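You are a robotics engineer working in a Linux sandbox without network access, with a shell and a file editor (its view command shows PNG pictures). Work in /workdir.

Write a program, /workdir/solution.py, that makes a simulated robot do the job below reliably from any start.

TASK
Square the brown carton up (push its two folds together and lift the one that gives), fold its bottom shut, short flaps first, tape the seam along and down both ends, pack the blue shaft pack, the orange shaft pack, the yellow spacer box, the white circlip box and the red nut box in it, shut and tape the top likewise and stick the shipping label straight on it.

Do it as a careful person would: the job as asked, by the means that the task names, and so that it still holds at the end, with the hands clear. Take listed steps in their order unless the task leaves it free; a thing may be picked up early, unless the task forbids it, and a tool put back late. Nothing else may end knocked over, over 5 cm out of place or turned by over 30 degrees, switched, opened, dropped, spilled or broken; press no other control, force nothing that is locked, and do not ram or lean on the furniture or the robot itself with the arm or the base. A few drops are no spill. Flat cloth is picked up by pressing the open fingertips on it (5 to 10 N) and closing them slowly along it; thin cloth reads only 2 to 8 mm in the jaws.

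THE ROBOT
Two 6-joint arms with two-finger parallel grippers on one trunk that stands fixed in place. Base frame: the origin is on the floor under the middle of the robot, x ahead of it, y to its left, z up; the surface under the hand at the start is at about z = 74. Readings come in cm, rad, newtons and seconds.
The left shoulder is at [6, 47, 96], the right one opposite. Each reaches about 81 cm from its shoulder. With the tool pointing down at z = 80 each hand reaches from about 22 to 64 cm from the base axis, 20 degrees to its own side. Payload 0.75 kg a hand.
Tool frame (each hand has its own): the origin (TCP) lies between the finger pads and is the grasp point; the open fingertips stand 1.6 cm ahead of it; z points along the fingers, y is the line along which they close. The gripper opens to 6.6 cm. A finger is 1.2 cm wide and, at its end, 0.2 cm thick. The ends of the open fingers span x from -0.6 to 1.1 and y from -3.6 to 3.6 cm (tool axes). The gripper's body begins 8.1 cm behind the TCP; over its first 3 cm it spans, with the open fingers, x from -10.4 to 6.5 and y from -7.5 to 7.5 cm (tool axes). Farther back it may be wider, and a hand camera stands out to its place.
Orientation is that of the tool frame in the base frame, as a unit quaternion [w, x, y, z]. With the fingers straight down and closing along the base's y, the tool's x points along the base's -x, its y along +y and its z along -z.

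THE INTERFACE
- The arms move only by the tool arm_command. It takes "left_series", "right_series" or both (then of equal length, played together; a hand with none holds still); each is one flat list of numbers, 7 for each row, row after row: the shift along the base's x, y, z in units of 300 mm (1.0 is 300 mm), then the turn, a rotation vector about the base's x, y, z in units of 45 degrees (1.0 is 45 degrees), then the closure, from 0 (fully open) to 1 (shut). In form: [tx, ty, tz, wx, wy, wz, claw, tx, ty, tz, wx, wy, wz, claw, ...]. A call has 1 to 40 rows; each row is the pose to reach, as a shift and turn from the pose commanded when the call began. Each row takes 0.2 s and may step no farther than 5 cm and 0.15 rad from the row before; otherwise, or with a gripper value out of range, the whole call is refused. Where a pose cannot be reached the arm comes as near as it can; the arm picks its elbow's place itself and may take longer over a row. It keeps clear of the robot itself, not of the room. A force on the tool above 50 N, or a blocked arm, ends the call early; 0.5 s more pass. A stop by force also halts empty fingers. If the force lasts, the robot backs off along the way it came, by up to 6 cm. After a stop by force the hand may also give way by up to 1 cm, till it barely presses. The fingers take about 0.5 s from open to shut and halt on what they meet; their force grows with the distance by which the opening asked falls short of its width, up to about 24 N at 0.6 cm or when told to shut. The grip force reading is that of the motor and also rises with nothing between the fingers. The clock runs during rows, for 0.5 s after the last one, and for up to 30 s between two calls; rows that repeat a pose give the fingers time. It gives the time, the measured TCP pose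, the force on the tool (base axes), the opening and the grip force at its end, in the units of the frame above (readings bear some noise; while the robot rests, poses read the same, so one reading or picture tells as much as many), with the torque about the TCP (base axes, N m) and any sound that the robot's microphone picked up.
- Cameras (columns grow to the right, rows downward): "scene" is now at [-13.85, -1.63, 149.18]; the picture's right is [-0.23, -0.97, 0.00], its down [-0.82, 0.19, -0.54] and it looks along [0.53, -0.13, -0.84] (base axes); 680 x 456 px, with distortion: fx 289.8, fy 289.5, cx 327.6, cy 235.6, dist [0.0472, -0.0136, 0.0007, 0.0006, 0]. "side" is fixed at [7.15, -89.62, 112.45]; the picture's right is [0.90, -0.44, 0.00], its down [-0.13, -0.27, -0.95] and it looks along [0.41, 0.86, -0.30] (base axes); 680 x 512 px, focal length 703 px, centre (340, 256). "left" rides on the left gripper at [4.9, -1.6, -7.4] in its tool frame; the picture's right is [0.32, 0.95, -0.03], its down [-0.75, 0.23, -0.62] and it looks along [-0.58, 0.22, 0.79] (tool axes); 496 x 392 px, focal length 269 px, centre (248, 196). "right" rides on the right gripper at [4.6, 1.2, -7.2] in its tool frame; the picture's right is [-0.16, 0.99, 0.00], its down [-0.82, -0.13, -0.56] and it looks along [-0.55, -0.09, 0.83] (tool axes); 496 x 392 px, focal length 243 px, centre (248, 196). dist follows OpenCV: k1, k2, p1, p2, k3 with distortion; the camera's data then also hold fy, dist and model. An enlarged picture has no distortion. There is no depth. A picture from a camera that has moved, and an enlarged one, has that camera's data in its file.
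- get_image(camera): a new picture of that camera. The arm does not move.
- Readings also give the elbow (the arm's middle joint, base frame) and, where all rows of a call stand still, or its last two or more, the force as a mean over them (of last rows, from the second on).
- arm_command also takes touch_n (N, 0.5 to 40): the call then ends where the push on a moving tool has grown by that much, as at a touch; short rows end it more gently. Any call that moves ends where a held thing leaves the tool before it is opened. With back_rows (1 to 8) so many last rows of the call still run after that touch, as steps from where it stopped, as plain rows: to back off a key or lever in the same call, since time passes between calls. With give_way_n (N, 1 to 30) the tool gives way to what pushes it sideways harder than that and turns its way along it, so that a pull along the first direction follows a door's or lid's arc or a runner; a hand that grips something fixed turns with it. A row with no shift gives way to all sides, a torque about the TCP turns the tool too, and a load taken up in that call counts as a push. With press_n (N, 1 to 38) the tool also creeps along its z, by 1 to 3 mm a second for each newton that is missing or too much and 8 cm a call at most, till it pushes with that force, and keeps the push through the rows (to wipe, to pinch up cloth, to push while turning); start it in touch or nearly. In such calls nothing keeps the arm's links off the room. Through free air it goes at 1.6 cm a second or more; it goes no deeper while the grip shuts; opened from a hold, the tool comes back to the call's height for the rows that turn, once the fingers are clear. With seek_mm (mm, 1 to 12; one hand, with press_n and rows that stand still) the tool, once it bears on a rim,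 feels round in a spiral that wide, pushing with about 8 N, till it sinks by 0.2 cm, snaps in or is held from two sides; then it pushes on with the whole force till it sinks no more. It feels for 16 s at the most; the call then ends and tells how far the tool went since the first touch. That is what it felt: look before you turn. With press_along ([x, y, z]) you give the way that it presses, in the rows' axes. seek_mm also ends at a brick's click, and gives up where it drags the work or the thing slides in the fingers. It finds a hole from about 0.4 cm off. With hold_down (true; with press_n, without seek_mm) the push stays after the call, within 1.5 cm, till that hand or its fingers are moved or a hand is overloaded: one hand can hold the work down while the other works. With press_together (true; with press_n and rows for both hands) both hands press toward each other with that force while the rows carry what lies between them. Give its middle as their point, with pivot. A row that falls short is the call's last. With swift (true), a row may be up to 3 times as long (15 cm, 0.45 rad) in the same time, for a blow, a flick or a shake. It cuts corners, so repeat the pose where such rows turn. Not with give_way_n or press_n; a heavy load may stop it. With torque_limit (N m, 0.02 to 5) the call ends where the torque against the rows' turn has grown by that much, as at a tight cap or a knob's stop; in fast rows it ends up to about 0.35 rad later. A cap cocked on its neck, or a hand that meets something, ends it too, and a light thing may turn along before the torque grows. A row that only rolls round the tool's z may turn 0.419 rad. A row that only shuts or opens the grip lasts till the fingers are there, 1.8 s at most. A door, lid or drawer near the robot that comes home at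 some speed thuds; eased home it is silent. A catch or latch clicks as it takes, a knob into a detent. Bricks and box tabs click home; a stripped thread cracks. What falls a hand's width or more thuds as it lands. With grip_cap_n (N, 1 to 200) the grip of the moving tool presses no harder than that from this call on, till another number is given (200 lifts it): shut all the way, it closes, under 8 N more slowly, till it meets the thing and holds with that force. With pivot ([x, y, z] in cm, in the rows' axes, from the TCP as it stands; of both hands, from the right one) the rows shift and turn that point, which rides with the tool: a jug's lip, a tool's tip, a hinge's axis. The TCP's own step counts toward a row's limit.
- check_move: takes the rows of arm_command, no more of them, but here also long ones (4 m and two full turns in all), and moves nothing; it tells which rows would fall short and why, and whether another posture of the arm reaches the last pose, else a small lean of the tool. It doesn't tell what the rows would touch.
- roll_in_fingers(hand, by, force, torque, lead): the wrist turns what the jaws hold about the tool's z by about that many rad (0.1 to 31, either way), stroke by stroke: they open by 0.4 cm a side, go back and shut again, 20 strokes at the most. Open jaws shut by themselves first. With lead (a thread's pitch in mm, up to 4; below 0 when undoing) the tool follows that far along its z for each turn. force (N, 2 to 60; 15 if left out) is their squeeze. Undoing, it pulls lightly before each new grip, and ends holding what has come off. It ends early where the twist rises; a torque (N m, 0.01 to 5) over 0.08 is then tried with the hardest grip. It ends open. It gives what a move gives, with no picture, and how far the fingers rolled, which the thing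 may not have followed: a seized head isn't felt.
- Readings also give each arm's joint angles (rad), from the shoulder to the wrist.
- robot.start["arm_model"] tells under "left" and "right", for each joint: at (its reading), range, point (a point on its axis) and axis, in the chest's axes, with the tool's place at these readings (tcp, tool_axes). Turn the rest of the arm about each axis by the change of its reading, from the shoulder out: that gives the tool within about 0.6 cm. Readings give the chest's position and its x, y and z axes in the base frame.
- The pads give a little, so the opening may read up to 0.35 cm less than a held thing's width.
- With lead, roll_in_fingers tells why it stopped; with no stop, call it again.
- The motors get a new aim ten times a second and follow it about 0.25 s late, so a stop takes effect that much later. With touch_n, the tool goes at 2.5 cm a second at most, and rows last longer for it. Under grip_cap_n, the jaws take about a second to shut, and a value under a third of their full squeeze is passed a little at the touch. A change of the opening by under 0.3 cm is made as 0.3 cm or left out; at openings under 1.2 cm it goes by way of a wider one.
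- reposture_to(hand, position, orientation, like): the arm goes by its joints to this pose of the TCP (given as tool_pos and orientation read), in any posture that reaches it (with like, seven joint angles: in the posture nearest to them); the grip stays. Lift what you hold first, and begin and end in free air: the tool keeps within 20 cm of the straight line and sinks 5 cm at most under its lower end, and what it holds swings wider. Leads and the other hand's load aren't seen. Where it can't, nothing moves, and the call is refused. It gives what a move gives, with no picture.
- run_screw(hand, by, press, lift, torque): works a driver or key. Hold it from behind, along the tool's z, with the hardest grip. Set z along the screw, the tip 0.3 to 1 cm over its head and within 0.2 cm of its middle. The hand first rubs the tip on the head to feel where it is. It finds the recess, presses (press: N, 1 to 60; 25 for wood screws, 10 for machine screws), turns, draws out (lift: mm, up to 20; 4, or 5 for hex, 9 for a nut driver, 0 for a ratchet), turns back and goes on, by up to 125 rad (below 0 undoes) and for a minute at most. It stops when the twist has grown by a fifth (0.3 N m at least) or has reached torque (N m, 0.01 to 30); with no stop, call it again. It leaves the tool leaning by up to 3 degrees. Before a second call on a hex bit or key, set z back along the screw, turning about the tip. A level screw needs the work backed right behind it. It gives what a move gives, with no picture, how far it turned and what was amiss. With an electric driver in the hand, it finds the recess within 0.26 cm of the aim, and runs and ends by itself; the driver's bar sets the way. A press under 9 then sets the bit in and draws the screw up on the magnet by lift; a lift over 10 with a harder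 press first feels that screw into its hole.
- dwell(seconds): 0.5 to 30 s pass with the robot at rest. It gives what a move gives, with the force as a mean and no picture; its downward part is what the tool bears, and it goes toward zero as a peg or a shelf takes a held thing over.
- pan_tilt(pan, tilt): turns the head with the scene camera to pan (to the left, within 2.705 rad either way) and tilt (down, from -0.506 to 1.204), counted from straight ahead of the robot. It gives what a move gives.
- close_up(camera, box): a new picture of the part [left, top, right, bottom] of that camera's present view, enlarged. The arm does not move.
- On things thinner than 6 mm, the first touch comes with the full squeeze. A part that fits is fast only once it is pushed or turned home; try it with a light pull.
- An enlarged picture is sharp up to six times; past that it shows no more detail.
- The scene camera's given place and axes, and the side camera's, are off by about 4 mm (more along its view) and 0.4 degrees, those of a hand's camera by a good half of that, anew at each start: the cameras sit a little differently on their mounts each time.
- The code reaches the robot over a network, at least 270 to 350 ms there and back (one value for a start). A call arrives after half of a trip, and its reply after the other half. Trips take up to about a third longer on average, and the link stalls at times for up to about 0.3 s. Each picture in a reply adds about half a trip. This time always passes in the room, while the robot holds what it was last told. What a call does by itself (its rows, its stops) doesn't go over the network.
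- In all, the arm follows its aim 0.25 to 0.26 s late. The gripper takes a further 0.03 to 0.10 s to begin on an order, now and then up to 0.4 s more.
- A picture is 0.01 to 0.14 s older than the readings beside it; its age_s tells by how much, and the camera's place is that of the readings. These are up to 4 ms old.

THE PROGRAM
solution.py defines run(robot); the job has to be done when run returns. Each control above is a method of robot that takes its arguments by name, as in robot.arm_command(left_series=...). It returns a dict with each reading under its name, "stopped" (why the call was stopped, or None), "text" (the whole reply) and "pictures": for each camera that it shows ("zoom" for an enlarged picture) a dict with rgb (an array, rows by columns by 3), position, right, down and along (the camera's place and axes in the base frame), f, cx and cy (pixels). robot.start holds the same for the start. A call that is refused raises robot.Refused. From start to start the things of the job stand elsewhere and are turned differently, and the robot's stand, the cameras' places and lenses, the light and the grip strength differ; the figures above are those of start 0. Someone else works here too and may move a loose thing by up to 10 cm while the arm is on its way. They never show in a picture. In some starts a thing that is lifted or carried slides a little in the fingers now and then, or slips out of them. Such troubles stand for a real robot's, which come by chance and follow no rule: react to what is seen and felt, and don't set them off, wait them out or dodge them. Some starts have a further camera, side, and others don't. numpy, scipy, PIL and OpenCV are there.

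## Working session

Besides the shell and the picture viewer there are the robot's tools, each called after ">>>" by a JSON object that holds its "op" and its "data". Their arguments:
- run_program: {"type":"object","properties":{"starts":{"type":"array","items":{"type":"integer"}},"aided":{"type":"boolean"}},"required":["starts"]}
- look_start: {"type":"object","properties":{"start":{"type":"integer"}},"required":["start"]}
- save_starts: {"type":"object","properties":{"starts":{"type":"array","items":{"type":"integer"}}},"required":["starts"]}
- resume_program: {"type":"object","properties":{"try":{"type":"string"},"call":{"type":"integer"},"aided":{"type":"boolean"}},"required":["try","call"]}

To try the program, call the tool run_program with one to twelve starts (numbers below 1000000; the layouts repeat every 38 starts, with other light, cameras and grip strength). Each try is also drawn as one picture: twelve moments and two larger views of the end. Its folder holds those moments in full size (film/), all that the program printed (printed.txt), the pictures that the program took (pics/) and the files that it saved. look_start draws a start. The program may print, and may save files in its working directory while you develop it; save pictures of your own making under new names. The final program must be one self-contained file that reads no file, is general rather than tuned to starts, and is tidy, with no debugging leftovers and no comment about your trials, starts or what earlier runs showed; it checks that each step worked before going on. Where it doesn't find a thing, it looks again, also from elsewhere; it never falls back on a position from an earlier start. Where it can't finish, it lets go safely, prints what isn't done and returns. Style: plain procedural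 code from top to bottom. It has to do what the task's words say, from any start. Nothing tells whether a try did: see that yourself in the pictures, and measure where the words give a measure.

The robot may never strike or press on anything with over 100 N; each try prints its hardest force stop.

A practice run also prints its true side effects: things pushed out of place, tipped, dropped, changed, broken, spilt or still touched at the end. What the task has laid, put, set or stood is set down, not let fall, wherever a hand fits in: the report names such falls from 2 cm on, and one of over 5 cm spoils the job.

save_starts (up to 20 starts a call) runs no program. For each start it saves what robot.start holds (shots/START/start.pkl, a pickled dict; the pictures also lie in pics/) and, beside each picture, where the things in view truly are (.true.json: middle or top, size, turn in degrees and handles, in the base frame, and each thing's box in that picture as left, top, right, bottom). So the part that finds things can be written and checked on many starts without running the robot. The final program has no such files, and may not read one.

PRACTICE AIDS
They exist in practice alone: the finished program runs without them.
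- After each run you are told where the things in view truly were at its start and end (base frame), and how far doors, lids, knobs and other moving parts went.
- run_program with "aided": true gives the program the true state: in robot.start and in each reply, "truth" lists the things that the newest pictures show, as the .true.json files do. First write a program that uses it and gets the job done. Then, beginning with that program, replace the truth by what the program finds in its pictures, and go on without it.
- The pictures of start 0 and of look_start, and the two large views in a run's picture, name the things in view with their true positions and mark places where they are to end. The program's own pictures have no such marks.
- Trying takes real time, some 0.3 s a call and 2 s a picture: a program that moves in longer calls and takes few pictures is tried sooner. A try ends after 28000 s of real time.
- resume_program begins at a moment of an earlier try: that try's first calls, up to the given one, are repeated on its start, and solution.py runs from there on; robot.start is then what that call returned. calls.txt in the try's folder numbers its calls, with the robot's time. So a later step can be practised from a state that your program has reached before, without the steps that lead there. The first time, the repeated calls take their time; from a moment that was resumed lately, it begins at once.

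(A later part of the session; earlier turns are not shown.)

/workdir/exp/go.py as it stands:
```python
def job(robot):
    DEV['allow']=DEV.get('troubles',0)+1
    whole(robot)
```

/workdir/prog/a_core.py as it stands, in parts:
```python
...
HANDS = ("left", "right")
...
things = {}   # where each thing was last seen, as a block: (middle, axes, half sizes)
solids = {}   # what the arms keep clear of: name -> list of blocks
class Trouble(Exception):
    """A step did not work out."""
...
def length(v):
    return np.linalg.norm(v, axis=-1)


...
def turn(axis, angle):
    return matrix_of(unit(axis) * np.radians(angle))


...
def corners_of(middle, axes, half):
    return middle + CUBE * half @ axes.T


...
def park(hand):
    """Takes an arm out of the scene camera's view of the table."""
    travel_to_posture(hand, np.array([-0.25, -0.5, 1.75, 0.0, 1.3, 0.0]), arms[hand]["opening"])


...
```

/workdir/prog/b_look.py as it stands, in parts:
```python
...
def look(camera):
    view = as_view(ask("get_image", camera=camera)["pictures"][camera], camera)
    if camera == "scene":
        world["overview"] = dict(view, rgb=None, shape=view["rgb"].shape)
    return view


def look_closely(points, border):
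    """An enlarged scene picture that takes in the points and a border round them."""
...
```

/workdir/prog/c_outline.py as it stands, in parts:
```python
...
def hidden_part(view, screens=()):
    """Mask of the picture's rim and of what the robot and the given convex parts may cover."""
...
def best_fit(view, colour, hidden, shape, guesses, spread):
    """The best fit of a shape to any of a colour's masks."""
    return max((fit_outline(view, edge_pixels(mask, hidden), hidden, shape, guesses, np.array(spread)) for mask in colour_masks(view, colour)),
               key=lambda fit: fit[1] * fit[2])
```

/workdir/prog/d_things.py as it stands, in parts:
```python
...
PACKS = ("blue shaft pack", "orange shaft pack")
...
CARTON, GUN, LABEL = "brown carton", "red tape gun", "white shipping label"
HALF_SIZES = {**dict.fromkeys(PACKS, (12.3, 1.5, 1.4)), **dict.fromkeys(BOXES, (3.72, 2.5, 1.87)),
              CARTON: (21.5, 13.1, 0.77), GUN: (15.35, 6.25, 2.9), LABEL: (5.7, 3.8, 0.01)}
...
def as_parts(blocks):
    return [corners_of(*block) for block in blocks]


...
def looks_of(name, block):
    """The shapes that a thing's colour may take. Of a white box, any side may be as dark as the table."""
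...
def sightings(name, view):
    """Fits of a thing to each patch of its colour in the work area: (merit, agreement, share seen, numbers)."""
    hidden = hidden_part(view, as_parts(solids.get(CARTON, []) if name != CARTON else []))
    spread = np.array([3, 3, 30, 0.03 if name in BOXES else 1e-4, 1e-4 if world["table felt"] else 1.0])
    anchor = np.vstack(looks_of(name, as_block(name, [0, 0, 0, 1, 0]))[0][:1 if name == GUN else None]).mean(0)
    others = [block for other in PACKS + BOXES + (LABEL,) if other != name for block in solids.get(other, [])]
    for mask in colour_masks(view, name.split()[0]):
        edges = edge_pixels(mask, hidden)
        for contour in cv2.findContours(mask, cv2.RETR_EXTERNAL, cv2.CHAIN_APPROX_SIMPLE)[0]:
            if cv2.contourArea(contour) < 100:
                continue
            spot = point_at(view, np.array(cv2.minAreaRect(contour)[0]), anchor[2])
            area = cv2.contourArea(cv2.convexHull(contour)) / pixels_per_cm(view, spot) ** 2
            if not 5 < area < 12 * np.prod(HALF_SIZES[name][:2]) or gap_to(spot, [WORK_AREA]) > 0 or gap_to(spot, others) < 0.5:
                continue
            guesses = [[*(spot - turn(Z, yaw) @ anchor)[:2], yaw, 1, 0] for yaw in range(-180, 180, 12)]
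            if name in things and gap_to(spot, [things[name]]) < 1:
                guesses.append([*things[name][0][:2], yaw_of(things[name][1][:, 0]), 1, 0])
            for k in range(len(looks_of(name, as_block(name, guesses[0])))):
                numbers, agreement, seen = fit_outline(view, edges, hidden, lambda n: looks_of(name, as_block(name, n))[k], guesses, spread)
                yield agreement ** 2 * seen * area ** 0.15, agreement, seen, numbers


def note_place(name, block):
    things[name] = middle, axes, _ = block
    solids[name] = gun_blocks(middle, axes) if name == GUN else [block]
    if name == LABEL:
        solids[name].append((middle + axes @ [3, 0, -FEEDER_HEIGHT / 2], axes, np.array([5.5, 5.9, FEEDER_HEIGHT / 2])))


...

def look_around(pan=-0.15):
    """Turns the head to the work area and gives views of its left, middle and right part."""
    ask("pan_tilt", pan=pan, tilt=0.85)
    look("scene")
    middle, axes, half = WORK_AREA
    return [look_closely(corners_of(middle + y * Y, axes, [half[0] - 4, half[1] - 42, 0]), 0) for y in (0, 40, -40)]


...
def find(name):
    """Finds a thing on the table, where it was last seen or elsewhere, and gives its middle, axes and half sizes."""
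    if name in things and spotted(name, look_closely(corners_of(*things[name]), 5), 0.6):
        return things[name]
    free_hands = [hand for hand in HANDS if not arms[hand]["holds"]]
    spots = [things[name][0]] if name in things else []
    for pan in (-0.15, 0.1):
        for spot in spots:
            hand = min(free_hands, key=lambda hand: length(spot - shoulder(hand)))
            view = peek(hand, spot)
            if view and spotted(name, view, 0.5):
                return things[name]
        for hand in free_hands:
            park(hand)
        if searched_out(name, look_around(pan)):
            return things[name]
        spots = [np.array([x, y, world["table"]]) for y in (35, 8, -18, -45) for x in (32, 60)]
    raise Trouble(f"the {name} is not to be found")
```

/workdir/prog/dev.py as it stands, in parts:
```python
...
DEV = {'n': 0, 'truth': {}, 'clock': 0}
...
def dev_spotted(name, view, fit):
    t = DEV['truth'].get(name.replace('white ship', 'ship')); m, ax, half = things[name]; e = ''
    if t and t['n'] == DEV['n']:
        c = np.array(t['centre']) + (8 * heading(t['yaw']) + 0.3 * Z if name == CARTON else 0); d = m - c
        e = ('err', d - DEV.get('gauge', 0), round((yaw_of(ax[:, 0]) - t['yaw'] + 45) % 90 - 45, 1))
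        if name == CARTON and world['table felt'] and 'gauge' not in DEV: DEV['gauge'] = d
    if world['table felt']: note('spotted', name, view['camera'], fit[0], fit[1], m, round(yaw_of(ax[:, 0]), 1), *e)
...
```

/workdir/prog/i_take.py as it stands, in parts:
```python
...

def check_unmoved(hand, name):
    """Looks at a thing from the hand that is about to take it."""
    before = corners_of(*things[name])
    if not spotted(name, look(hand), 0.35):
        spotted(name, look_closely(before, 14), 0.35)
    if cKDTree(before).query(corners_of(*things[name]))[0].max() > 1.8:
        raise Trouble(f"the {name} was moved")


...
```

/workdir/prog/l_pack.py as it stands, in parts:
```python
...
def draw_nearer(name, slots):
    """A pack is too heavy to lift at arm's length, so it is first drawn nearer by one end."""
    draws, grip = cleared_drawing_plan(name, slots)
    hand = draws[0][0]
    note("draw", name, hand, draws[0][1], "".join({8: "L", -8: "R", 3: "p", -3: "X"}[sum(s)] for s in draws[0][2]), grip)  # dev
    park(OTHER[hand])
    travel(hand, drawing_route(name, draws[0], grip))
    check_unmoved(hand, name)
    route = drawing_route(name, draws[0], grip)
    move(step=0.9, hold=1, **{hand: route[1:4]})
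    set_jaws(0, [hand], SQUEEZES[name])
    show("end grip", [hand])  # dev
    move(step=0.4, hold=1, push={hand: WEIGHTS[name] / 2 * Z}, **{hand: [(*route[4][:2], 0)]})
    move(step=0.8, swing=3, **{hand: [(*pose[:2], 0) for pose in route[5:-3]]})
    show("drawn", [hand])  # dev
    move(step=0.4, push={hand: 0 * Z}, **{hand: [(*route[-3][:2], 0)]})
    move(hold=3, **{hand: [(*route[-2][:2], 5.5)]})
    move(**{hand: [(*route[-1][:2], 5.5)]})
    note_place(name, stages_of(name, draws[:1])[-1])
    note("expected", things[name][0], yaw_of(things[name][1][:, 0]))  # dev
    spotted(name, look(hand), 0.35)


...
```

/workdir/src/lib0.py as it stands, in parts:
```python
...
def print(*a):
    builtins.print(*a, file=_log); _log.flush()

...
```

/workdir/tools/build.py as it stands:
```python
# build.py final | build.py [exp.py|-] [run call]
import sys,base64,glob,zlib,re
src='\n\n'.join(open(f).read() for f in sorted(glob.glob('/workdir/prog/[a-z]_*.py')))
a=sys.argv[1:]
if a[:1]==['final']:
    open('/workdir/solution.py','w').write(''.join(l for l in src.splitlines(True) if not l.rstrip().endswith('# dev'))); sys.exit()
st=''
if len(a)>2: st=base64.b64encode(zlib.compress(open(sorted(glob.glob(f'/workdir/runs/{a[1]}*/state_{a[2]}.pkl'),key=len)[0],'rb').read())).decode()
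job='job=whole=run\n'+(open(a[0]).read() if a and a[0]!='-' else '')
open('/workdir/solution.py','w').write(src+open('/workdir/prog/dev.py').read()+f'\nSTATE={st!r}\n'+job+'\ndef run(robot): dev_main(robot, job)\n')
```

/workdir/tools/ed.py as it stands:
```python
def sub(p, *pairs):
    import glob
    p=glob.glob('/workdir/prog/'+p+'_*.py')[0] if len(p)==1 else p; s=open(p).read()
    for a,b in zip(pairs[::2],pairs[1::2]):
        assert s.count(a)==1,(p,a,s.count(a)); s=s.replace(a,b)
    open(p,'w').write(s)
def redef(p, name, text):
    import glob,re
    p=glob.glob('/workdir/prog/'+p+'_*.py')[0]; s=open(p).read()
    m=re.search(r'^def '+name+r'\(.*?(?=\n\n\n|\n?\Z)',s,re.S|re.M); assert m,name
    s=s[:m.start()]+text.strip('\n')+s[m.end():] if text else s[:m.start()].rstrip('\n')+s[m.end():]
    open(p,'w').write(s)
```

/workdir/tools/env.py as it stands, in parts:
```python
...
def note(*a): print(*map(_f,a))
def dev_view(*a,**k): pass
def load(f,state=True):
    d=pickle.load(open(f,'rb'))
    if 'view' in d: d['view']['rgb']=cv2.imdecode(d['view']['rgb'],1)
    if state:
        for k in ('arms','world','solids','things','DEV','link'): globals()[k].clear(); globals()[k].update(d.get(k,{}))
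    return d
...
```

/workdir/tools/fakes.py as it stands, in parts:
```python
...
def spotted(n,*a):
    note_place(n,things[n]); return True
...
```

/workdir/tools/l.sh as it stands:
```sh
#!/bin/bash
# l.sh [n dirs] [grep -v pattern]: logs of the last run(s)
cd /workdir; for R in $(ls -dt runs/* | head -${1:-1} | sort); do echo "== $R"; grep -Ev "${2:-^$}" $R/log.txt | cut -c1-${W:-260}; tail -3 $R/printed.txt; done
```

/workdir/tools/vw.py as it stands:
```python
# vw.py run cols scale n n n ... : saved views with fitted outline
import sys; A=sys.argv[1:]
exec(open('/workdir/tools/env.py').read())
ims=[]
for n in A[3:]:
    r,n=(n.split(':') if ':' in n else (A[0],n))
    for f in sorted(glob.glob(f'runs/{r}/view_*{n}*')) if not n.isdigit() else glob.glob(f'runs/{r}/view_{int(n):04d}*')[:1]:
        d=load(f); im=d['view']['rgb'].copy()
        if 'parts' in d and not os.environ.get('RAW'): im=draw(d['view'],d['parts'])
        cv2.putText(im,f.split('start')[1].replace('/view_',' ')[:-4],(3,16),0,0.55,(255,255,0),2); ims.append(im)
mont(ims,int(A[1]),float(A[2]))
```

View /workdir/v/a.png

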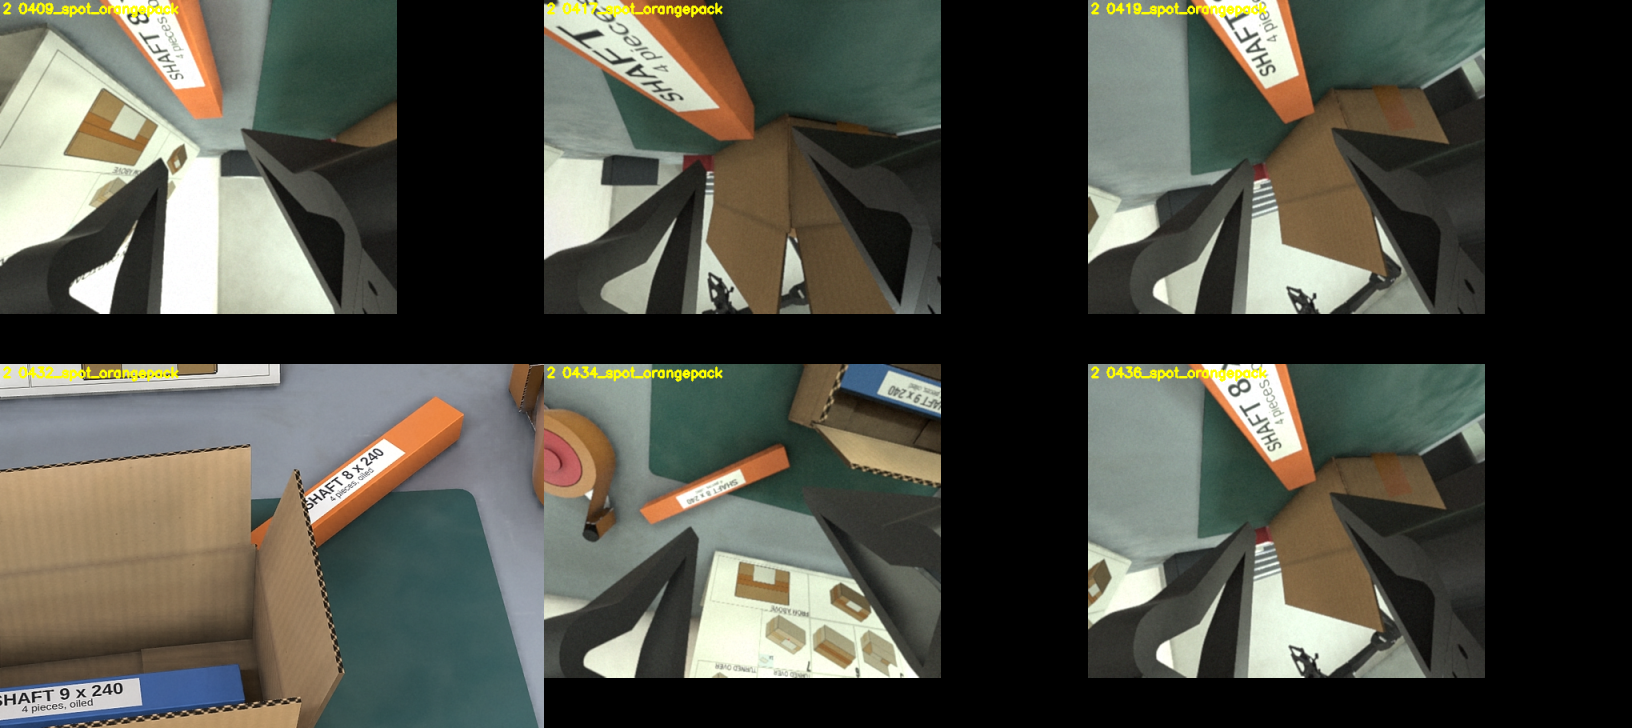

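```bash
cd /workdir && cat > /tmp/e1.py <<'E'
exec(open('/workdir/tools/ed.py').read())
sub('d','def look_around(','''def confirmed(name, view):
    """Whether a view shows a thing about where it is thought to be. If so, its place is corrected."""
    middle, axes, half = things[name]

    def block(numbers):
        return middle + axes @ numbers[:3], axes @ turn(Z, numbers[3]), half

    hidden = hidden_part(view, as_parts(solids[CARTON]) if name != CARTON else ())
    spread = [0.06 if name in PACKS and view["camera"] in HANDS else 0.7, 0.7, 0.03, 4]
    numbers, agreement, seen = max((best_fit(view, name.split()[0], hidden, lambda n: looks_of(name, block(n))[k], [np.zeros(4)], spread)
                                    for k in range(len(looks_of(name, things[name])))), key=lambda fit: fit[1])
    dev_view("conf_" + name.split()[0] + name.split()[-1], view, parts=looks_of(name, block(numbers))[0])  # dev
    if agreement < 0.7 or seen < 0.3 or length(numbers[:2]) > 1.8 or abs(numbers[3]) > 10:
        note("not confirmed", name, view["camera"], numbers, agreement, seen)  # dev
        return False
    note_place(name, block(numbers * [1, 1, 0, 1]))
    dev_spotted(name, view, (agreement, seen))  # dev
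    return True


def look_around(''','''    if name in things and spotted(name, look_closely(corners_of(*things[name]), 5), 0.6):
        return things[name]
''','''    if name in things:
        view = look_closely(corners_of(*things[name]), 5)
        if spotted(name, view, 0.6) or confirmed(name, view):
            return things[name]
''')
redef('i','check_unmoved','''def check_unmoved(hand, name):
    """Looks at a thing from the hand that is about to take it."""
    if not (confirmed(name, look(hand)) or confirmed(name, look_closely(corners_of(*things[name]), 5))):
        raise Trouble(f"the {name} was moved")
''')
sub('l','    spotted(name, look(hand), 0.35)\n','    if not confirmed(name, look(hand)):\n        park(hand)\n        find(name)\n')
E
python3 /tmp/e1.py; echo "confirmed=spotted" >> tools/fakes.py; cat > /tmp/t.py <<'E'
exec(open('/workdir/tools/env.py').read())
for f in sorted(glob.glob('runs/08[0-2]*/view_*spot*')+glob.glob('runs/07[6-9]*/view_*spot*')):
    d=load(f); n=[n for n in HALF_SIZES if n.split()[0]+n.split()[-1]==d['tag'][5:]][0]
    if n in things and 'gauge' in DEV: print(f[5:8],f[21:25],end=' '); confirmed(n,d['view'])
E
python3 /tmp/t.py | cut -c1-150
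```

```text
076 0216 spotted red tape gun right 0.82 0.72 [ 50.67 -46.78  76.05] 43.30 err [-0.67 -0.42 -0.07] 0.30
077 0216 spotted red tape gun right 0.82 0.72 [ 50.65 -46.78  76.05] 43.30 err [-0.69 -0.43 -0.07] 0.30
078 0216 spotted red tape gun right 0.83 0.72 [ 50.62 -46.8   76.05] 43.40 err [-0.73 -0.45 -0.07] 0.40
079 0315 spotted blue shaft pack scene 1.00 0.60 [64.58  8.39 74.55] -94.70 err [-0.06 -0.06 -0.07] -0.70
079 0317 spotted blue shaft pack left 0.94 0.94 [64.63  8.32 74.55] -94.70 err [-0.01 -0.13 -0.07] -0.70
079 0325 not confirmed blue shaft pack left [ 0.04  2.48 -0.1   6.87] 1.00 1.00
079 0328 spotted blue shaft pack left 1.00 0.78 [61.78 12.47 74.55] -68.10 err [ 0.04 -0.18 -0.07] -1.10
079 0336 spotted blue shaft pack left 1.00 0.79 [55.99 18.44 74.55] -57.10 err [-0.15  0.19 -0.27] -0.10
079 0339 spotted blue shaft pack left 1.00 0.86 [56.1  18.09 74.55] -57.10 err [-0.04 -0.16 -0.27] -0.10
080 0348 spotted blue shaft pack left 0.90 0.78 [55.35 17.6  74.55] -57.90 err [ 0.91 -1.55 -0.27] -0.90
080 0350 spotted blue shaft pack left 1.00 0.81 [54.42 18.94 74.55] -57.90 err [-0.02 -0.21 -0.27] -0.90
081 0315 spotted blue shaft pack scene 1.00 0.60 [64.58  8.39 74.55] -94.70 err [-0.06 -0.06 -0.07] -0.70
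081 0317 spotted blue shaft pack left 0.98 0.98 [64.58  8.32 74.55] -94.80 err [-0.06 -0.13 -0.07] -0.80
081 0325 spotted blue shaft pack left 0.95 0.95 [59.52 13.83 74.55] -71.50 err [-0.03 -0.22 -0.27] -0.50
081 0327 spotted blue shaft pack left 1.00 0.69 [59.38 13.78 74.55] -70.20 err [-0.16 -0.27 -0.27] 0.80
081 0335 spotted blue shaft pack left 1.00 0.64 [56.33 12.57 74.55] -85.20 err [-0.51 -0.68 -0.27] 1.80
081 0337 spotted blue shaft pack left 1.00 0.69 [56.42 12.69 74.55] -85.40 err [-0.42 -0.55 -0.27] 1.60
081 0345 spotted blue shaft pack left 1.00 0.64 [56.87 15.96 74.55] -75.50 err [-0.37 -0.39 -0.27] 1.50
081 0347 spotted blue shaft pack left 1.00 0.69 [57.16 15.21 74.55] -75.30 err [-0.08 -1.14 -0.27] 1.70
081 0355 spotted blue shaft pack left 1.00 0.65 [57.91 22.36 74.55] -48.40 err [ 0.07 -0.98 -0.07] 2.60
081 0357 spotted blue shaft pack left 1.00 0.83 [57.65 23.53 74.55] -51.80 err [-0.19  0.19 -0.07] -0.80
081 0377 spotted blue shaft pack scene 1.00 0.86 [56.82 24.36 74.55] -52.60 err [ 0.07 -0.09 -0.07] -0.60
081 0379 spotted blue shaft pack left 1.00 0.78 [56.83 24.41 74.55] -52.20 err [ 0.09 -0.04 -0.07] -0.20
081 0387 spotted blue shaft pack left 1.00 0.78 [55.7  23.45 74.55] -44.70 err [ 0.06  0.   -0.07] -0.70
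081 0390 spotted blue shaft pack left 1.00 0.82 [55.61 23.41 74.55] -44.90 err [-0.03 -0.04 -0.07] -0.90
081 0407 spotted orange shaft pack scene 1.00 0.82 [ 62.08 -21.94  74.55] -94.00 err [-0.17 -0.09 -0.07] 0.00
081 0409 spotted orange shaft pack right 1.00 0.72 [ 61.96 -21.92  74.55] -95.80 err [-0.28 -0.07 -0.07] -1.80
081 0422 spotted orange shaft pack scene 1.00 0.81 [ 62.08 -21.94  74.55] -94.00 err [-0.17 -0.09 -0.07] 0.00
081 0424 spotted orange shaft pack right 1.00 0.72 [ 61.94 -21.92  74.55] -95.70 err [-0.3  -0.07 -0.07] -1.70
082 0407 spotted orange shaft pack scene 1.00 0.83 [ 62.08 -21.94  74.55] -94.00 err [-0.17 -0.09 -0.07] 0.00
082 0409 spotted orange shaft pack right 1.00 0.71 [ 61.91 -21.92  74.55] -95.60 err [-0.33 -0.06 -0.07] -1.60
082 0417 spotted orange shaft pack right 0.83 0.48 [ 54.97 -22.21  74.55] -54.20 err [-0.58  1.34 -0.27] 0.80
082 0419 spotted orange shaft pack right 1.00 0.60 [ 54.45 -22.41  74.55] -55.00 err [-1.09  1.14 -0.27] 0.00
082 0432 spotted orange shaft pack scene 0.83 0.32 [ 51.51 -17.78  74.55] -55.40 err [-4.03  5.77 -0.27] -0.40
082 0434 not confirmed orange shaft pack right [ 0.03  0.27  0.04 -0.46] 0.61 0.51
082 0436 spotted orange shaft pack right 0.96 0.62 [ 55.33 -23.69  74.55] -55.50 err [-0.21 -0.14 -0.27] -0.50
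```

```bash
cd /workdir && cat > /tmp/e1.py <<'E'
exec(open('/workdir/tools/ed.py').read())
sub('d','''    spread = [0.06 if name in PACKS and view["camera"] in HANDS else 0.7, 0.7, 0.03, 4]
''','''    end_on = name in PACKS and view["camera"] in HANDS   # such a view tells little about the place along the pack
    guesses, spread = [[way, 0, 0, 0] for way in ((0,) if end_on else (0, 3, -3, 6, -6, 9, -9))], [0.06 if end_on else 0.7, 0.7, 0.03, 4]
''','[np.zeros(4)], spread','guesses, spread')
E
python3 /tmp/e1.py; python3 /tmp/t.py | grep scene | cut -c1-150; python3 tools/build.py exp/go.py 081_start2 405
```

```text
079 0315 spotted blue shaft pack scene 1.00 0.60 [64.58  8.39 74.55] -94.70 err [-0.06 -0.06 -0.07] -0.70
081 0315 spotted blue shaft pack scene 1.00 0.60 [64.58  8.39 74.55] -94.70 err [-0.06 -0.06 -0.07] -0.70
081 0377 spotted blue shaft pack scene 1.00 0.86 [56.82 24.36 74.55] -52.60 err [ 0.07 -0.09 -0.07] -0.60
081 0407 spotted orange shaft pack scene 1.00 0.82 [ 62.08 -21.94  74.55] -94.00 err [-0.17 -0.09 -0.07] 0.00
081 0422 spotted orange shaft pack scene 1.00 0.81 [ 62.08 -21.94  74.55] -94.00 err [-0.17 -0.09 -0.07] 0.00
082 0407 spotted orange shaft pack scene 1.00 0.83 [ 62.08 -21.94  74.55] -94.00 err [-0.17 -0.09 -0.07] 0.00
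082 0432 not confirmed orange shaft pack scene [ 7.11 -0.09 -0.   -0.47] 1.00 0.61
```

>>> {"op": "resume_program", "data": {"try": "081_start2", "call": 405, "aided": true}}

```text
start 2: the program ran to its end; ended at 1521 s after 229 calls; force stops 0; side effects: none; picture: runs/083_start2/film.png
truly, at the start (base frame, cm): brown carton middle [39.2, -3.6, 73.5], turned -78.0 degrees; blue shaft pack middle [64.4, 8.8, 74.5], turned -94.0 degrees; brown carton inside top [34.9, -4.5, 81.7], turned -78.0 degrees; orange shaft pack middle [62.0, -21.5, 74.5], turned -94.0 degrees; yellow spacer box middle [35.0, 24.2, 75.1], turned -111.0 degrees; white circlip box middle [44.2, 35.8, 75.1], turned 123.0 degrees; red nut box middle [46.3, 18.8, 75.2], turned 29.0 degrees; shipping label middle [60.5, 33.8, 80.7], turned -114.0 degrees; brown carton front bottom flap middle [30.3, -5.5, 73.5], turned to 0.0 degrees (shut 90.0, open 0.0); brown carton left bottom flap middle [29.5, 0.0, 74.2], turned to 0.0 degrees (shut 90.0, open 0.0); brown carton left wall middle [38.1, 1.8, 74.2], turned to 2.0 degrees (shut 90.0, open 0.0); brown carton back bottom flap middle [33.6, -21.1, 74.5], turned to 0.0 degrees (shut 90.0, open 0.0); brown carton left top flap middle [46.6, 3.6, 74.2], turned to 0.0 degrees (shut 90.0, open 0.0); brown carton back wall middle [42.6, -19.2, 74.5], turned to 178.0 degrees (shut 90.0, open 0.0); brown carton front top flap middle [48.1, -1.7, 73.5], turned to 0.0 degrees (shut 90.0, open 0.0); label feeder middle [62.9, 32.7, 76.9], turned -114.0 degrees
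truly, at the end (base frame, cm): brown carton middle [43.5, -9.6, 78.6], turned -51.0 degrees; orange shaft pack middle [36.0, -16.8, 75.5], turned 128.0 degrees; yellow spacer box middle [42.3, -21.3, 78.8], turned -51.0 degrees; white circlip box middle [31.4, -7.8, 78.8], turned 129.0 degrees; red nut box middle [36.9, -14.7, 78.8], turned 128.0 degrees; shipping label middle [40.4, -11.8, 83.8], turned -141.0 degrees
truly, parts that move: brown carton front bottom flap turns from 90 (shut) to 0 (open) degrees: 0 at the start, 0 to 90.1 on the way, 90 at the end; brown carton left bottom flap turns from 90 (shut) to 0 (open) degrees: 0 at the start, 0 to 89.8 on the way, 89.7 at the end; brown carton left wall turns from 90 (shut) to 0 (open) degrees: 2 at the start, 2 to 91.7 on the way, 91.6 at the end; brown carton back bottom flap turns from 90 (shut) to 0 (open) degrees: 0 at the start, 0 to 90.1 on the way, 90 at the end; brown carton left top flap turns from 90 (shut) to 0 (open) degrees: 0 at the start, -14.9 to 102.9 on the way, 89.9 at the end; brown carton back wall turns from 90 (shut) to 0 (open) degrees: 178 at the start, 88.3 to 178 on the way, 88.4 at the end; brown carton front top flap turns from 90 (shut) to 0 (open) degrees: 0 at the start, -9.7 to 90.3 on the way, 90.2 at the end; brown carton right wall turns from 90 (shut) to 0 (open) degrees: 91.7 at the start, 91.6 to 91.7 on the way, 91.6 at the end
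```

```bash
cd /workdir && W=200 tools/l.sh 1 '^[0-9]+  carton|search'
```

```text
== runs/083_start2
406 carton fit [ 35.95  -0.15 -91.    88.25 -15.   -14.89  -8.23 -14.87] 0.94 0.94
407 spotted orange shaft pack scene 1.00 0.82 [ 62.06 -21.94  74.55] -94.00 err [-0.18 -0.09 -0.07] 0.00
407 draw orange shaft pack right -10.82 LLLLL (180 48 -18)
409 spotted orange shaft pack right 1.00 0.71 [ 61.94 -21.92  74.55] -95.40 err [-0.31 -0.07 -0.07] -1.40
411 end grip r p [ 63.63 -10.71  74.53] dp [ 0.49 -0.02 -0.02] dR [-0.6 -0.  -0.2] F [-15.9  -7.    7.6] w 3.51
413 drawn r p [ 47.85 -14.74  75.78] dp [ 0.33 -0.06 -0.01] dR [-0.5 -1.1  0.5] F [11.9  6.4 -8.1] w 2.94
416 expected [ 53.79 -24.03  74.55] -55.45
417 spotted orange shaft pack right 0.82 0.47 [ 55.11 -23.13  74.55] -52.20 err [-0.04  0.42 -0.27] 1.80
417 plan orange shaft pack (right (0 8 13) (0 -2.30 -4.50) 8)
420 spotted orange shaft pack right 1.00 0.87 [ 54.69 -23.53  74.55] -53.70 err [-0.45  0.02 -0.27] 0.30
423 grip orange shaft pack r p [ 55.45 -23.59  74.02] dp [ 0.52 -0.08 -0.06] dR [ 0.4 -0.1  0.4] F [-11.3  -4.8   3.5] w 3.25
424 trial r p [ 55.34 -23.56  76.01] dp [ 0.41 -0.05 -0.06] dR [0.7 0.3 0.3] F [  1.6   1.4 -12. ] w 3.08
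424 strength 1.32 126.00
425 lifted r p [ 55.33 -23.69  78.87] dp [ 0.4  -0.17 -0.21] dR [ 0.5  0.2 -0.1] F [ -0.2   0.3 -12.5] w 3.08
428 in hand orange shaft pack [ 1.31  0.27  0.4  -7.55 -1.73 -0.15] 0.78 0.71 (off [0.99 0.44 0.14])
429 carton fit [ 35.95  -0.15 -91.03  88.26 -15.   -14.92  -8.23 -14.83] 0.94 0.83
431 down r p [34.24 -0.74 75.82] dp [0.48 0.16 0.94] dR [ 0.4  0.1 -0.1] F [-4.7 -6.3 11.5] w 2.94
432 inside ((blue [-0.35  2.69 -3.03] -91.00 0) (orange [ 0.93 -1.49 -2.23] 89.00 14))
436 inside ((blue [-0.67  3.78 -3.03] -90.00 0) (orange [ 0.83 -1.39 -3.03] 89.00 0))
437 CKPT packing the yellow spacer box t 1049.50 cpu 2.47
438 carton fit [ 36.76   0.11 -90.24  88.34 -15.   -14.96  -8.09 -14.76] 1.00 1.00
439 spotted yellow spacer box scene 1.00 1.00 [35.42 23.96 74.94] -111.60 err [ 0.18  0.11 -0.29] -0.60
439 plan yellow spacer box (left (0 32 0) (8.70 0 -1.70) 32)
441 spotted yellow spacer box left 0.97 0.91 [35.14 23.67 74.94] -111.70 err [-0.1  -0.18 -0.29] -0.70
444 grip yellow spacer box l p [35.05 22.79 74.03] dp [ 0.18 -0.18 -0.1 ] dR [ 0.1 -0.3 -0.1] F [-6.3  3.2  4.4] w 4.58
445 trial l p [34.65 23.03 75.85] dp [-0.21  0.06 -0.28] dR [ 0.5  0.2 -0.4] F [  8.2  -3.2 -12.1] w 4.58
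445 strength 57.98 126.00
446 lifted l p [34.38 23.06 78.66] dp [-0.49  0.09 -0.48] dR [ 0.7  0.9 -0.3] F [  2.1  -0.8 -10. ] w 4.58
448 in hand yellow spacer box [-0.26 -0.08  0.45  1.96 -1.75  0.08] 1.00 0.55 (off [-0.08 -0.31  0.03])
449 carton fit [ 36.78   0.11 -90.28  88.31 -15.   -14.79  -7.71 -14.64] 0.97 0.84
451 down l p [36.57 -9.7  77.77] dp [-0.28  0.03  0.06] dR [ 0.3  0.1 -0.2] F [-1.9  4.1  5. ] w 4.58
452 inside ((blue [-0.26  3.06 -3.03] -90.00 0) (orange [ 1.17 -2.23 -3.03] 89.00 0) (yellow [8.66 0.   0.27] -90.00 0))
456 inside ((blue [-0.16  3.06 -3.03] -90.00 0) (orange [ 1.17 -2.23 -3.03] 89.00 0) (yellow [8.66 0.   0.27] -90.00 0))
457 CKPT packing the white circlip box t 1097.80 cpu 3.67
458 carton fit [ 36.84  -0.05 -90.09  88.34 -15.   -14.88  -7.99 -14.77] 1.00 1.00
459 spotted white circlip box scene 1.00 1.00 [44.72 35.62 74.91] -57.40 err [ 0.28  0.17 -0.31] -0.40
459 plan white circlip box (left (0 -8 0) (-8.70 0 -1.70) -8)
461 spotted white circlip box left 1.00 1.00 [44.47 35.45 74.91] -57.20 err [ 0.02  0.   -0.31] -0.20
464 grip white circlip box l p [44.25 35.82 73.86] dp [-0.12  0.23 -0.25] dR [0.3 0.1 0.2] F [ 3.8 -2.2  4.5] w 4.5
465 trial l p [44.04 35.81 75.96] dp [-0.33  0.22 -0.16] dR [0.2 0.7 0. ] F [ 2.2  0.2 -6.8] w 4.5
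465 strength 48.83 126.00
466 lifted l p [44.38 35.66 79.12] dp [0.01 0.06 0.01] dR [-0.2 -0.   0.2] F [-1.2  1.3 -7.1] w 4.5
468 in hand white circlip box [-0.06  0.06  0.14 -0.87  0.34  0.07] 1.00 0.48 (off [ 0.03  0.02 -0.21])
469 carton fit [ 36.86  -0.06 -90.14  88.26 -15.   -14.85  -8.04 -14.76] 0.97 0.82
471 down l p [36.76  9.09 77.62] dp [-0.05  0.09 -0.21] dR [ 0.1 -0.3 -0.1] F [ 2.5 -2.6  1.7] w 4.5
472 inside ((blue [-0.32  2.98 -3.03] -90.00 0) (orange [ 0.99 -2.32 -3.03] 89.00 0) (yellow [ 8.49 -0.1   0.27] -90.00 0) (white [-8.71 -0.14  0.37] 90.00 0))
476 inside ((blue [-0.32  2.98 -3.03] -90.00 0) (orange [ 0.99 -2.32 -3.03] 89.00 0) (yellow [ 8.49 -0.1   0.27] -90.00 0) (white [-8.81 -0.14  0.27] 90.00 0))
477 CKPT packing the red nut box t 1140.70 cpu 5.54
478 carton fit [ 36.85  -0.05 -90.09  88.35 -15.   -14.91  -8.06 -14.78] 1.00 1.00
479 not spotted red nut box scene
479 not confirmed red nut box scene [-0.    0.03  0.    0.28] 0.99 0.24
481 spotted red nut box left 0.99 0.96 [46.58 18.35 74.93] -150.90 err [ 0.04 -0.1  -0.39] 0.10
481 plan red nut box (left (0 32 13) (0 0 -1.70) 32)
483 spotted red nut box left 0.99 0.76 [46.3  18.2  74.93] -150.90 err [-0.24 -0.25 -0.39] 0.10
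486 grip red nut box l p [45.72 17.68 74.26] dp [-0.22 -0.1  -0.25] dR [-0.1  0.2  0.1] F [ 1.7 -0.7  3.4] w 4.92
487 trial l p [45.56 17.94 76.07] dp [-0.37  0.16 -0.44] dR [ 0.7  0.4 -0.3] F [ 7.  -2.8 -9.4] w 4.65
487 strength 30.87 126.00
488 lifted l p [45.37 18.01 78.83] dp [-0.56  0.23 -0.68] dR [ 0.8  1.  -0.5] F [ 4.5 -2.  -9.3] w 4.64
491 in hand red nut box [-0.32  0.06  0.13  0.86 -1.35  0.04] 1.00 0.60 (off [ 0.01 -0.14 -0.06])
492 carton fit [ 36.85  -0.06 -90.07  88.3  -15.   -14.86  -8.08 -14.73] 1.00 0.89
494 down l p [36.66 -1.18 78.17] dp [-0.14 -0.01 -0.08] dR [-0.1 -0.2 -0.2] F [0.9 0.2 3.4] w 4.6
495 inside ((blue [-0.32  2.99 -3.03] -90.00 0) (orange [ 0.99 -2.31 -3.03] 89.00 0) (yellow [ 8.49 -0.1   0.27] -90.00 0) (white [-8.81 -0.12  0.27] 90.00 0) (red [ 0.09 -0.11  0.37] 89.00 2))
499 inside ((blue [-0.32  2.99 -3.03] -90.00 0) (orange [ 0.99 -2.31 -3.03] 89.00 0) (yellow [ 8.49 -0.1   0.27] -90.00 0) (white [-8.81 -0.12  0.27] 90.00 0) (red [-0.01 -0.21  0.27] 89.00 0))
500 CKPT bringing it back to the taping place t 1196.20 cpu 7.10
500 roomiest left 4.88 (-5 10)
500 roomiest right 9.35 (-5 10)
503 carton fit [ 36.89  -0.04 -90.13  88.4  -15.   -14.79  -7.61 -14.38] 1.00 0.76
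505 pinch l p [36.68 14.37 88.01] dp [-0.19 -0.12 -0.17] dR [ 0.2  0.  -0.8] F [ 2.1 -2.5  9.5] w 0.25
505 pinch r p [ 36.99 -14.67  87.89] dp [ 0.15 -0.05 -0.29] dR [0.3 0.9 0. ] F [-0.4 -2.3  4.2] w 0.27
507 carried l p [28.28 -3.54 88.35] dp [-0.36 -0.08 -0.33] dR [ 0.1  0.2 -0.9] F [ -5.3  15.7 -12.4] w 0.25
507 carried r p [ 46.3  -26.32  88.12] dp [-0.06  0.22 -0.56] dR [-0.1  1.6 -0. ] F [-13.2  -1.1 -12.5] w 0.25
511 CKPT shutting and taping its top t 1221.00 cpu 7.62
512 carton fit [ 37.41 -15.04 -52.27  88.49 -10.63 -11.34  -8.77 -14.38] 0.90 0.64
515 carton fit [ 37.42 -15.04 -52.22  88.25 -10.78 -11.31  -8.52 -14.38] 0.92 0.80
517 shorts carton (43.80 -9.80 78.60) -52.00 90  {backT:-9.4 backwall:88.4 frontT:-9.7 leftT:102.9 leftwall:91.6 rightT:106.7 rightwall:91.6}
519 carton fit [ 37.39 -14.97 -52.15  88.88 -10.39  39.3   -8.47  55.  ] 0.95 0.78
522 rolled l p [36.5  -5.55 86.36] dp [ 0.96  0.89 -0.16] dR [-0.6  1.9  2.5] F [ 0.8 11.2  2.4] w 6.55
522 rolled r p [ 39.51 -23.67  86.33] dp [ 0.27 -0.16 -0.19] dR [ 0.9 -1.3  2. ] F [-8.9 -4.6 12.7] w 6.5
524 ! (stopped in row 11 (right hand): the held thing left the tool; the commanded pose is now the measured one)
525 closed l p [35.03 -5.81 84.66] dp [0.42 0.07 0.05] dR [-0.7  0.3  0.8] F [  9.9 -15.3  -0.1] w 2.51
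525 closed r p [ 39.6  -23.51  84.49] dp [-0.57  0.56 -0.12] dR [1.4 0.2 1.3] F [7.2 6.8 3.4] w 2.05
526 carton fit [ 37.   -14.63 -52.08  88.88  73.26  90.    66.33  90.  ] 0.79 0.53
526 CKPT  t 1260.10 cpu 9.26
529 carton fit [ 36.93 -14.65 -52.08  87.88  70.09  92.75  35.39  86.  ] 0.95 0.82
533 astride carton (43.50 -9.60 78.60) -52.00 90  {backT:72.1 backwall:88.4 frontT:57.9 leftwall:91.6 rightT:93.0 rightwall:91.6}
536 out carton (43.50 -9.70 78.60) -51.00 90  {backT:60.0 backwall:88.4 frontT:57.8 leftwall:91.6 rightwall:91.6}
541 carton fit [ 37.02 -14.76 -51.49  89.28  90.    92.12  92.91  90.  ] 0.83 0.54
541 held l p [29.97 -6.22 84.27] dp [-0.19 -0.25  0.02] dR [-0.1 -0.1 -0.7] F [ 1.9 -3.6 12.7] w 5.0
542 spotted red tape gun scene 0.94 0.94 [ 51.59 -47.38  76.05] 41.00
544 spotted red tape gun right 0.82 0.72 [ 51.39 -47.49  76.05] 42.60 err [-0.76 -0.54 -0.07] 0.60
547 grip red tape gun r p [ 50.26 -51.32  73.88] dp [ 0.16 -0.21 -0.08] dR [-0.2 -0.3 -0.1] F [-4.5  1.8  2.7] w 2.19
548 trial r p [ 49.73 -51.27  75.59] dp [-0.37 -0.16 -0.36] dR [-0.3  0.7  0.2] F [  6.   -1.9 -10.8] w 2.19
548 strength 39.88 126.00
549 lifted r p [ 50.02 -51.35  83.73] dp [-0.08 -0.23 -0.22] dR [-0.4  0.3  0.1] F [  0.7   0.  -12.2] w 2.19
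553 in hand red tape gun [ 0.16 -0.14 -0.08  0.06 13.17 -0.64] 0.80 0.57 (off [-0.4  -0.12  0.28])
554 carton fit [ 37.03 -14.72 -51.4   89.36  90.    91.98  92.32  90.  ] 0.84 0.54
555 seen true [18.73  4.71  8.44] model [18.71  4.13  8.75] sent [18.66  4.17  8.99] w 2.19 carton [ 0.4  16.43  0.07] 13 snap
558 ! (heard: rip)
559 on 0.32 true [15.14  0.34 -1.5 ] model [14.7  -0.07 -0.68] sent [15.02  0.   -0.6 ] w 2.2 carton [ 0.4  16.43  0.07] 1 
560 ! (heard: rip, snap, rip, rip)
561 rolled true [14.07  0.82  6.46] model [13.08  0.22  7.31] sent [14.7  0.   7. ] w 2.2 carton [ 0.4  16.43  0.07] 4 snap
563 ! (heard: rip)
564 on -0.20 true [11.81  0.19  6.07] model [12.28  0.25  6.15] sent [13.   -0.    5.95] w 2.2 carton [ 0.4  16.43  0.07] 5 snap
565 ! (heard: rip, rip, rip)
566 rolled true [-0.43 -0.18  6.15] model [ 0.2  -0.22  6.13] sent [-0.   -0.    6.15] w 2.19 carton [ 0.4  16.43  0.07] 8 snap
572 in hand red tape gun [ 0.1  -0.23 -0.03 -0.49 -0.6  -1.11] 0.82 0.58 (off [-0.13  0.01  0.04])
573 carton fit [ 37.15 -14.95 -51.18  88.15  90.    91.19  30.26  90.  ] 0.74 0.69
574 ! (heard: rip, rip, rip)
575 ! (heard: rip)
576 on 0.70 true [-11.39  -0.84   6.19] model [-12.67  -0.18   6.15] sent [-12.5   -0.     6.85] w 2.2 carton [ 0.21 16.47  0.07] 12 snap
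577 ! (heard: rip)
578 on 0.09 true [-11.3   -0.67   6.18] model [-12.46   0.1    6.15] sent [-12.5    0.     6.24] w 2.2 carton [ 0.21 16.47  0.07] 13 snap
580 rolled true [-15.39  -0.73   4.08] model [-16.13  -0.29   4.57] sent [-15.6    0.     6.15] w 2.19 carton [ 0.21 16.47  0.07] 13 snap
582 ! (heard: rip)
583 on 0.05 true [-14.9   -0.65   2.59] model [-14.7    0.08   4.13] sent [-14.75  -0.     4.6 ] w 2.22 carton [ 0.21 16.47  0.07] 14 snap
584 ! (heard: rip, snap, rip)
585 rolled true [-14.83  -1.45  -2.56] model [-14.54  -0.02  -0.92] sent [-14.7   0.   -0.6] w 2.26 carton [ 0.21 16.47  0.07] 16 snapsnap
588 ! (heard: snap)
591 TAPE 16 3
600 carton fit [ 37.11 -15.   -50.79  88.35  90.    92.61  95.97  90.  ] 0.81 0.78
600 CKPT sticking the label on t 1430.30 cpu 12.56
601 carton fit [ 37.12 -15.   -50.82  88.35  90.    92.31  91.98  90.  ] 0.76 0.73
602 spotted white shipping label scene 1.00 1.00 [60.93 33.48 80.65] -24.20 err [ 0.08  0.03 -0.17] -0.20
602 roomiest left 5.18 (-1 65)
604 spotted white shipping label left 1.00 0.94 [61.07 33.28 80.65] -24.30 err [ 0.23 -0.17 -0.17] -0.30
607 label pinch [-22.51  49.08   2.37] -114.00 0 [1.95 2.55] carton -50.82
609 label peeled [-29.    45.85  12.27] -114.00 39 [ 8.85 15.45] carton -50.82
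611 label shown [-0.44  4.13 14.17] -141.00 31 [11.45 16.65] carton -50.82
612 carton fit [ 37.24 -14.97 -51.35  88.29  90.    97.04  84.68  90.  ] 0.70 0.56
613 carton fit [ 37.15 -14.96 -51.29  88.33  90.    91.88  90.99  90.  ] 0.88 0.70
616 label laid [0.49 4.46 6.87] -141.00 6 [5.15 8.35] carton -51.29
634 label stuck [-0.    4.48  5.27] -141.00 0 [5.15 5.25] carton -51.29
634 CKPT DONE t 1520.30 cpu 15.89
634 CKPT end t 1520.30 cpu 15.89
```

View /workdir/runs/083_start2/film.png

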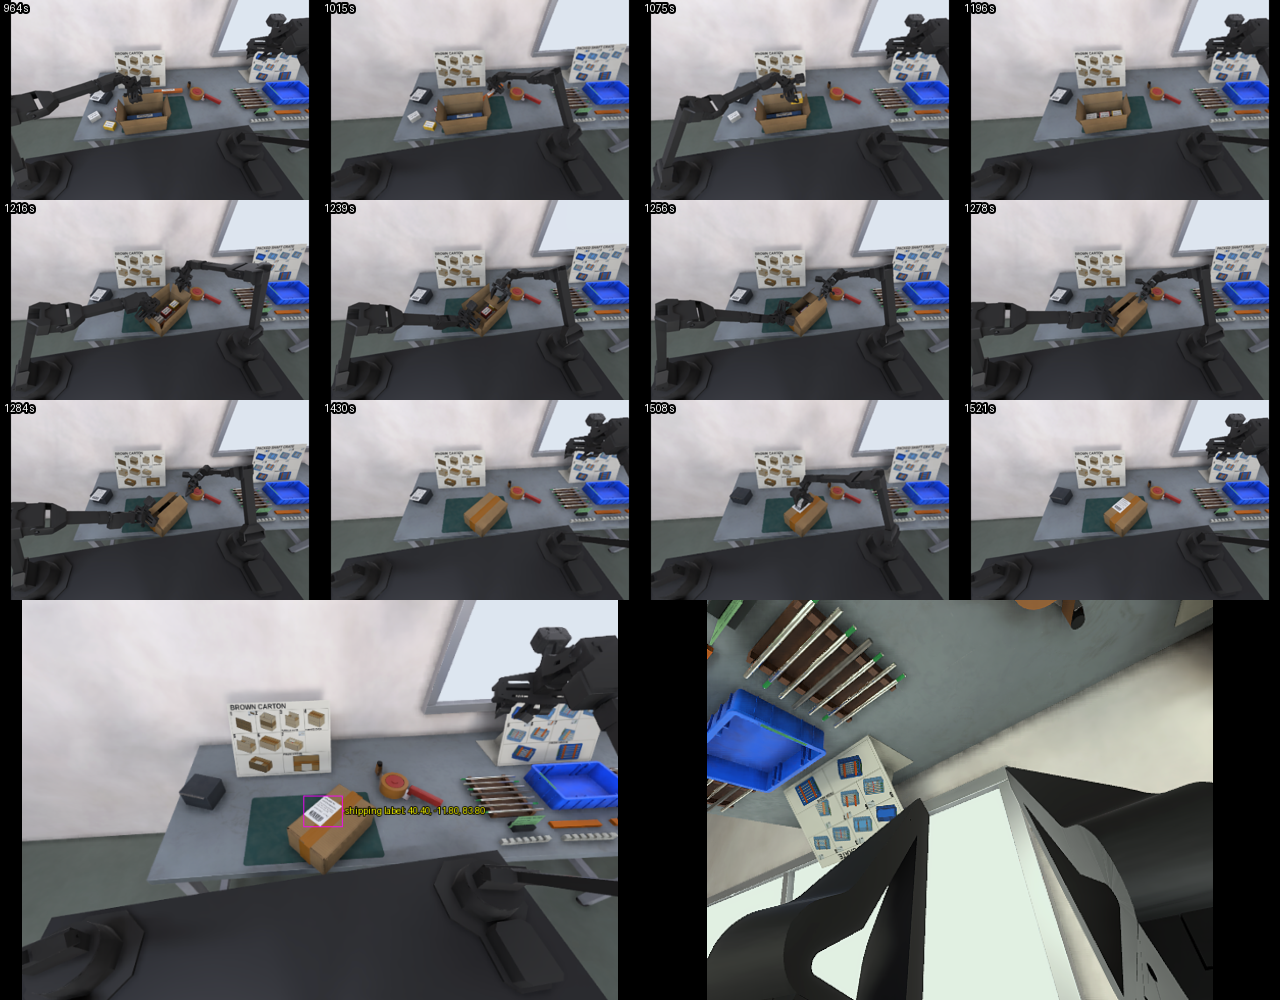

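```bash
cd /workdir && ls runs/083_start2/pics | grep png | tail -42 | tr '\n' ' '; python3 tools/vw.py 083_start2 3 0.78 553 572 573 600 612 634
```

```text
554_zoom.png 557_left.png 561_left.png 566_zoom.png 571_scene.png 575_zoom.png 578_zoom.png 580_scene.png 582_zoom.png 586_scene.png 589_zoom.png 592_zoom.png 596_scene.png 599_scene.png 604_zoom.png 605_zoom.png 607_right.png 616_zoom.png 617_zoom.png 618_zoom.png 622_zoom.png 624_zoom.png 627_zoom.png 629_zoom.png 636_zoom.png 637_zoom.png 640_zoom.png 642_zoom.png 644_zoom.png 647_zoom.png 649_zoom.png 665_zoom.png 666_zoom.png 667_zoom.png 669_left.png 672_zoom.png 674_zoom.png 676_zoom.png 677_zoom.png 678_zoom.png 681_zoom.png 700_zoom.png 
```

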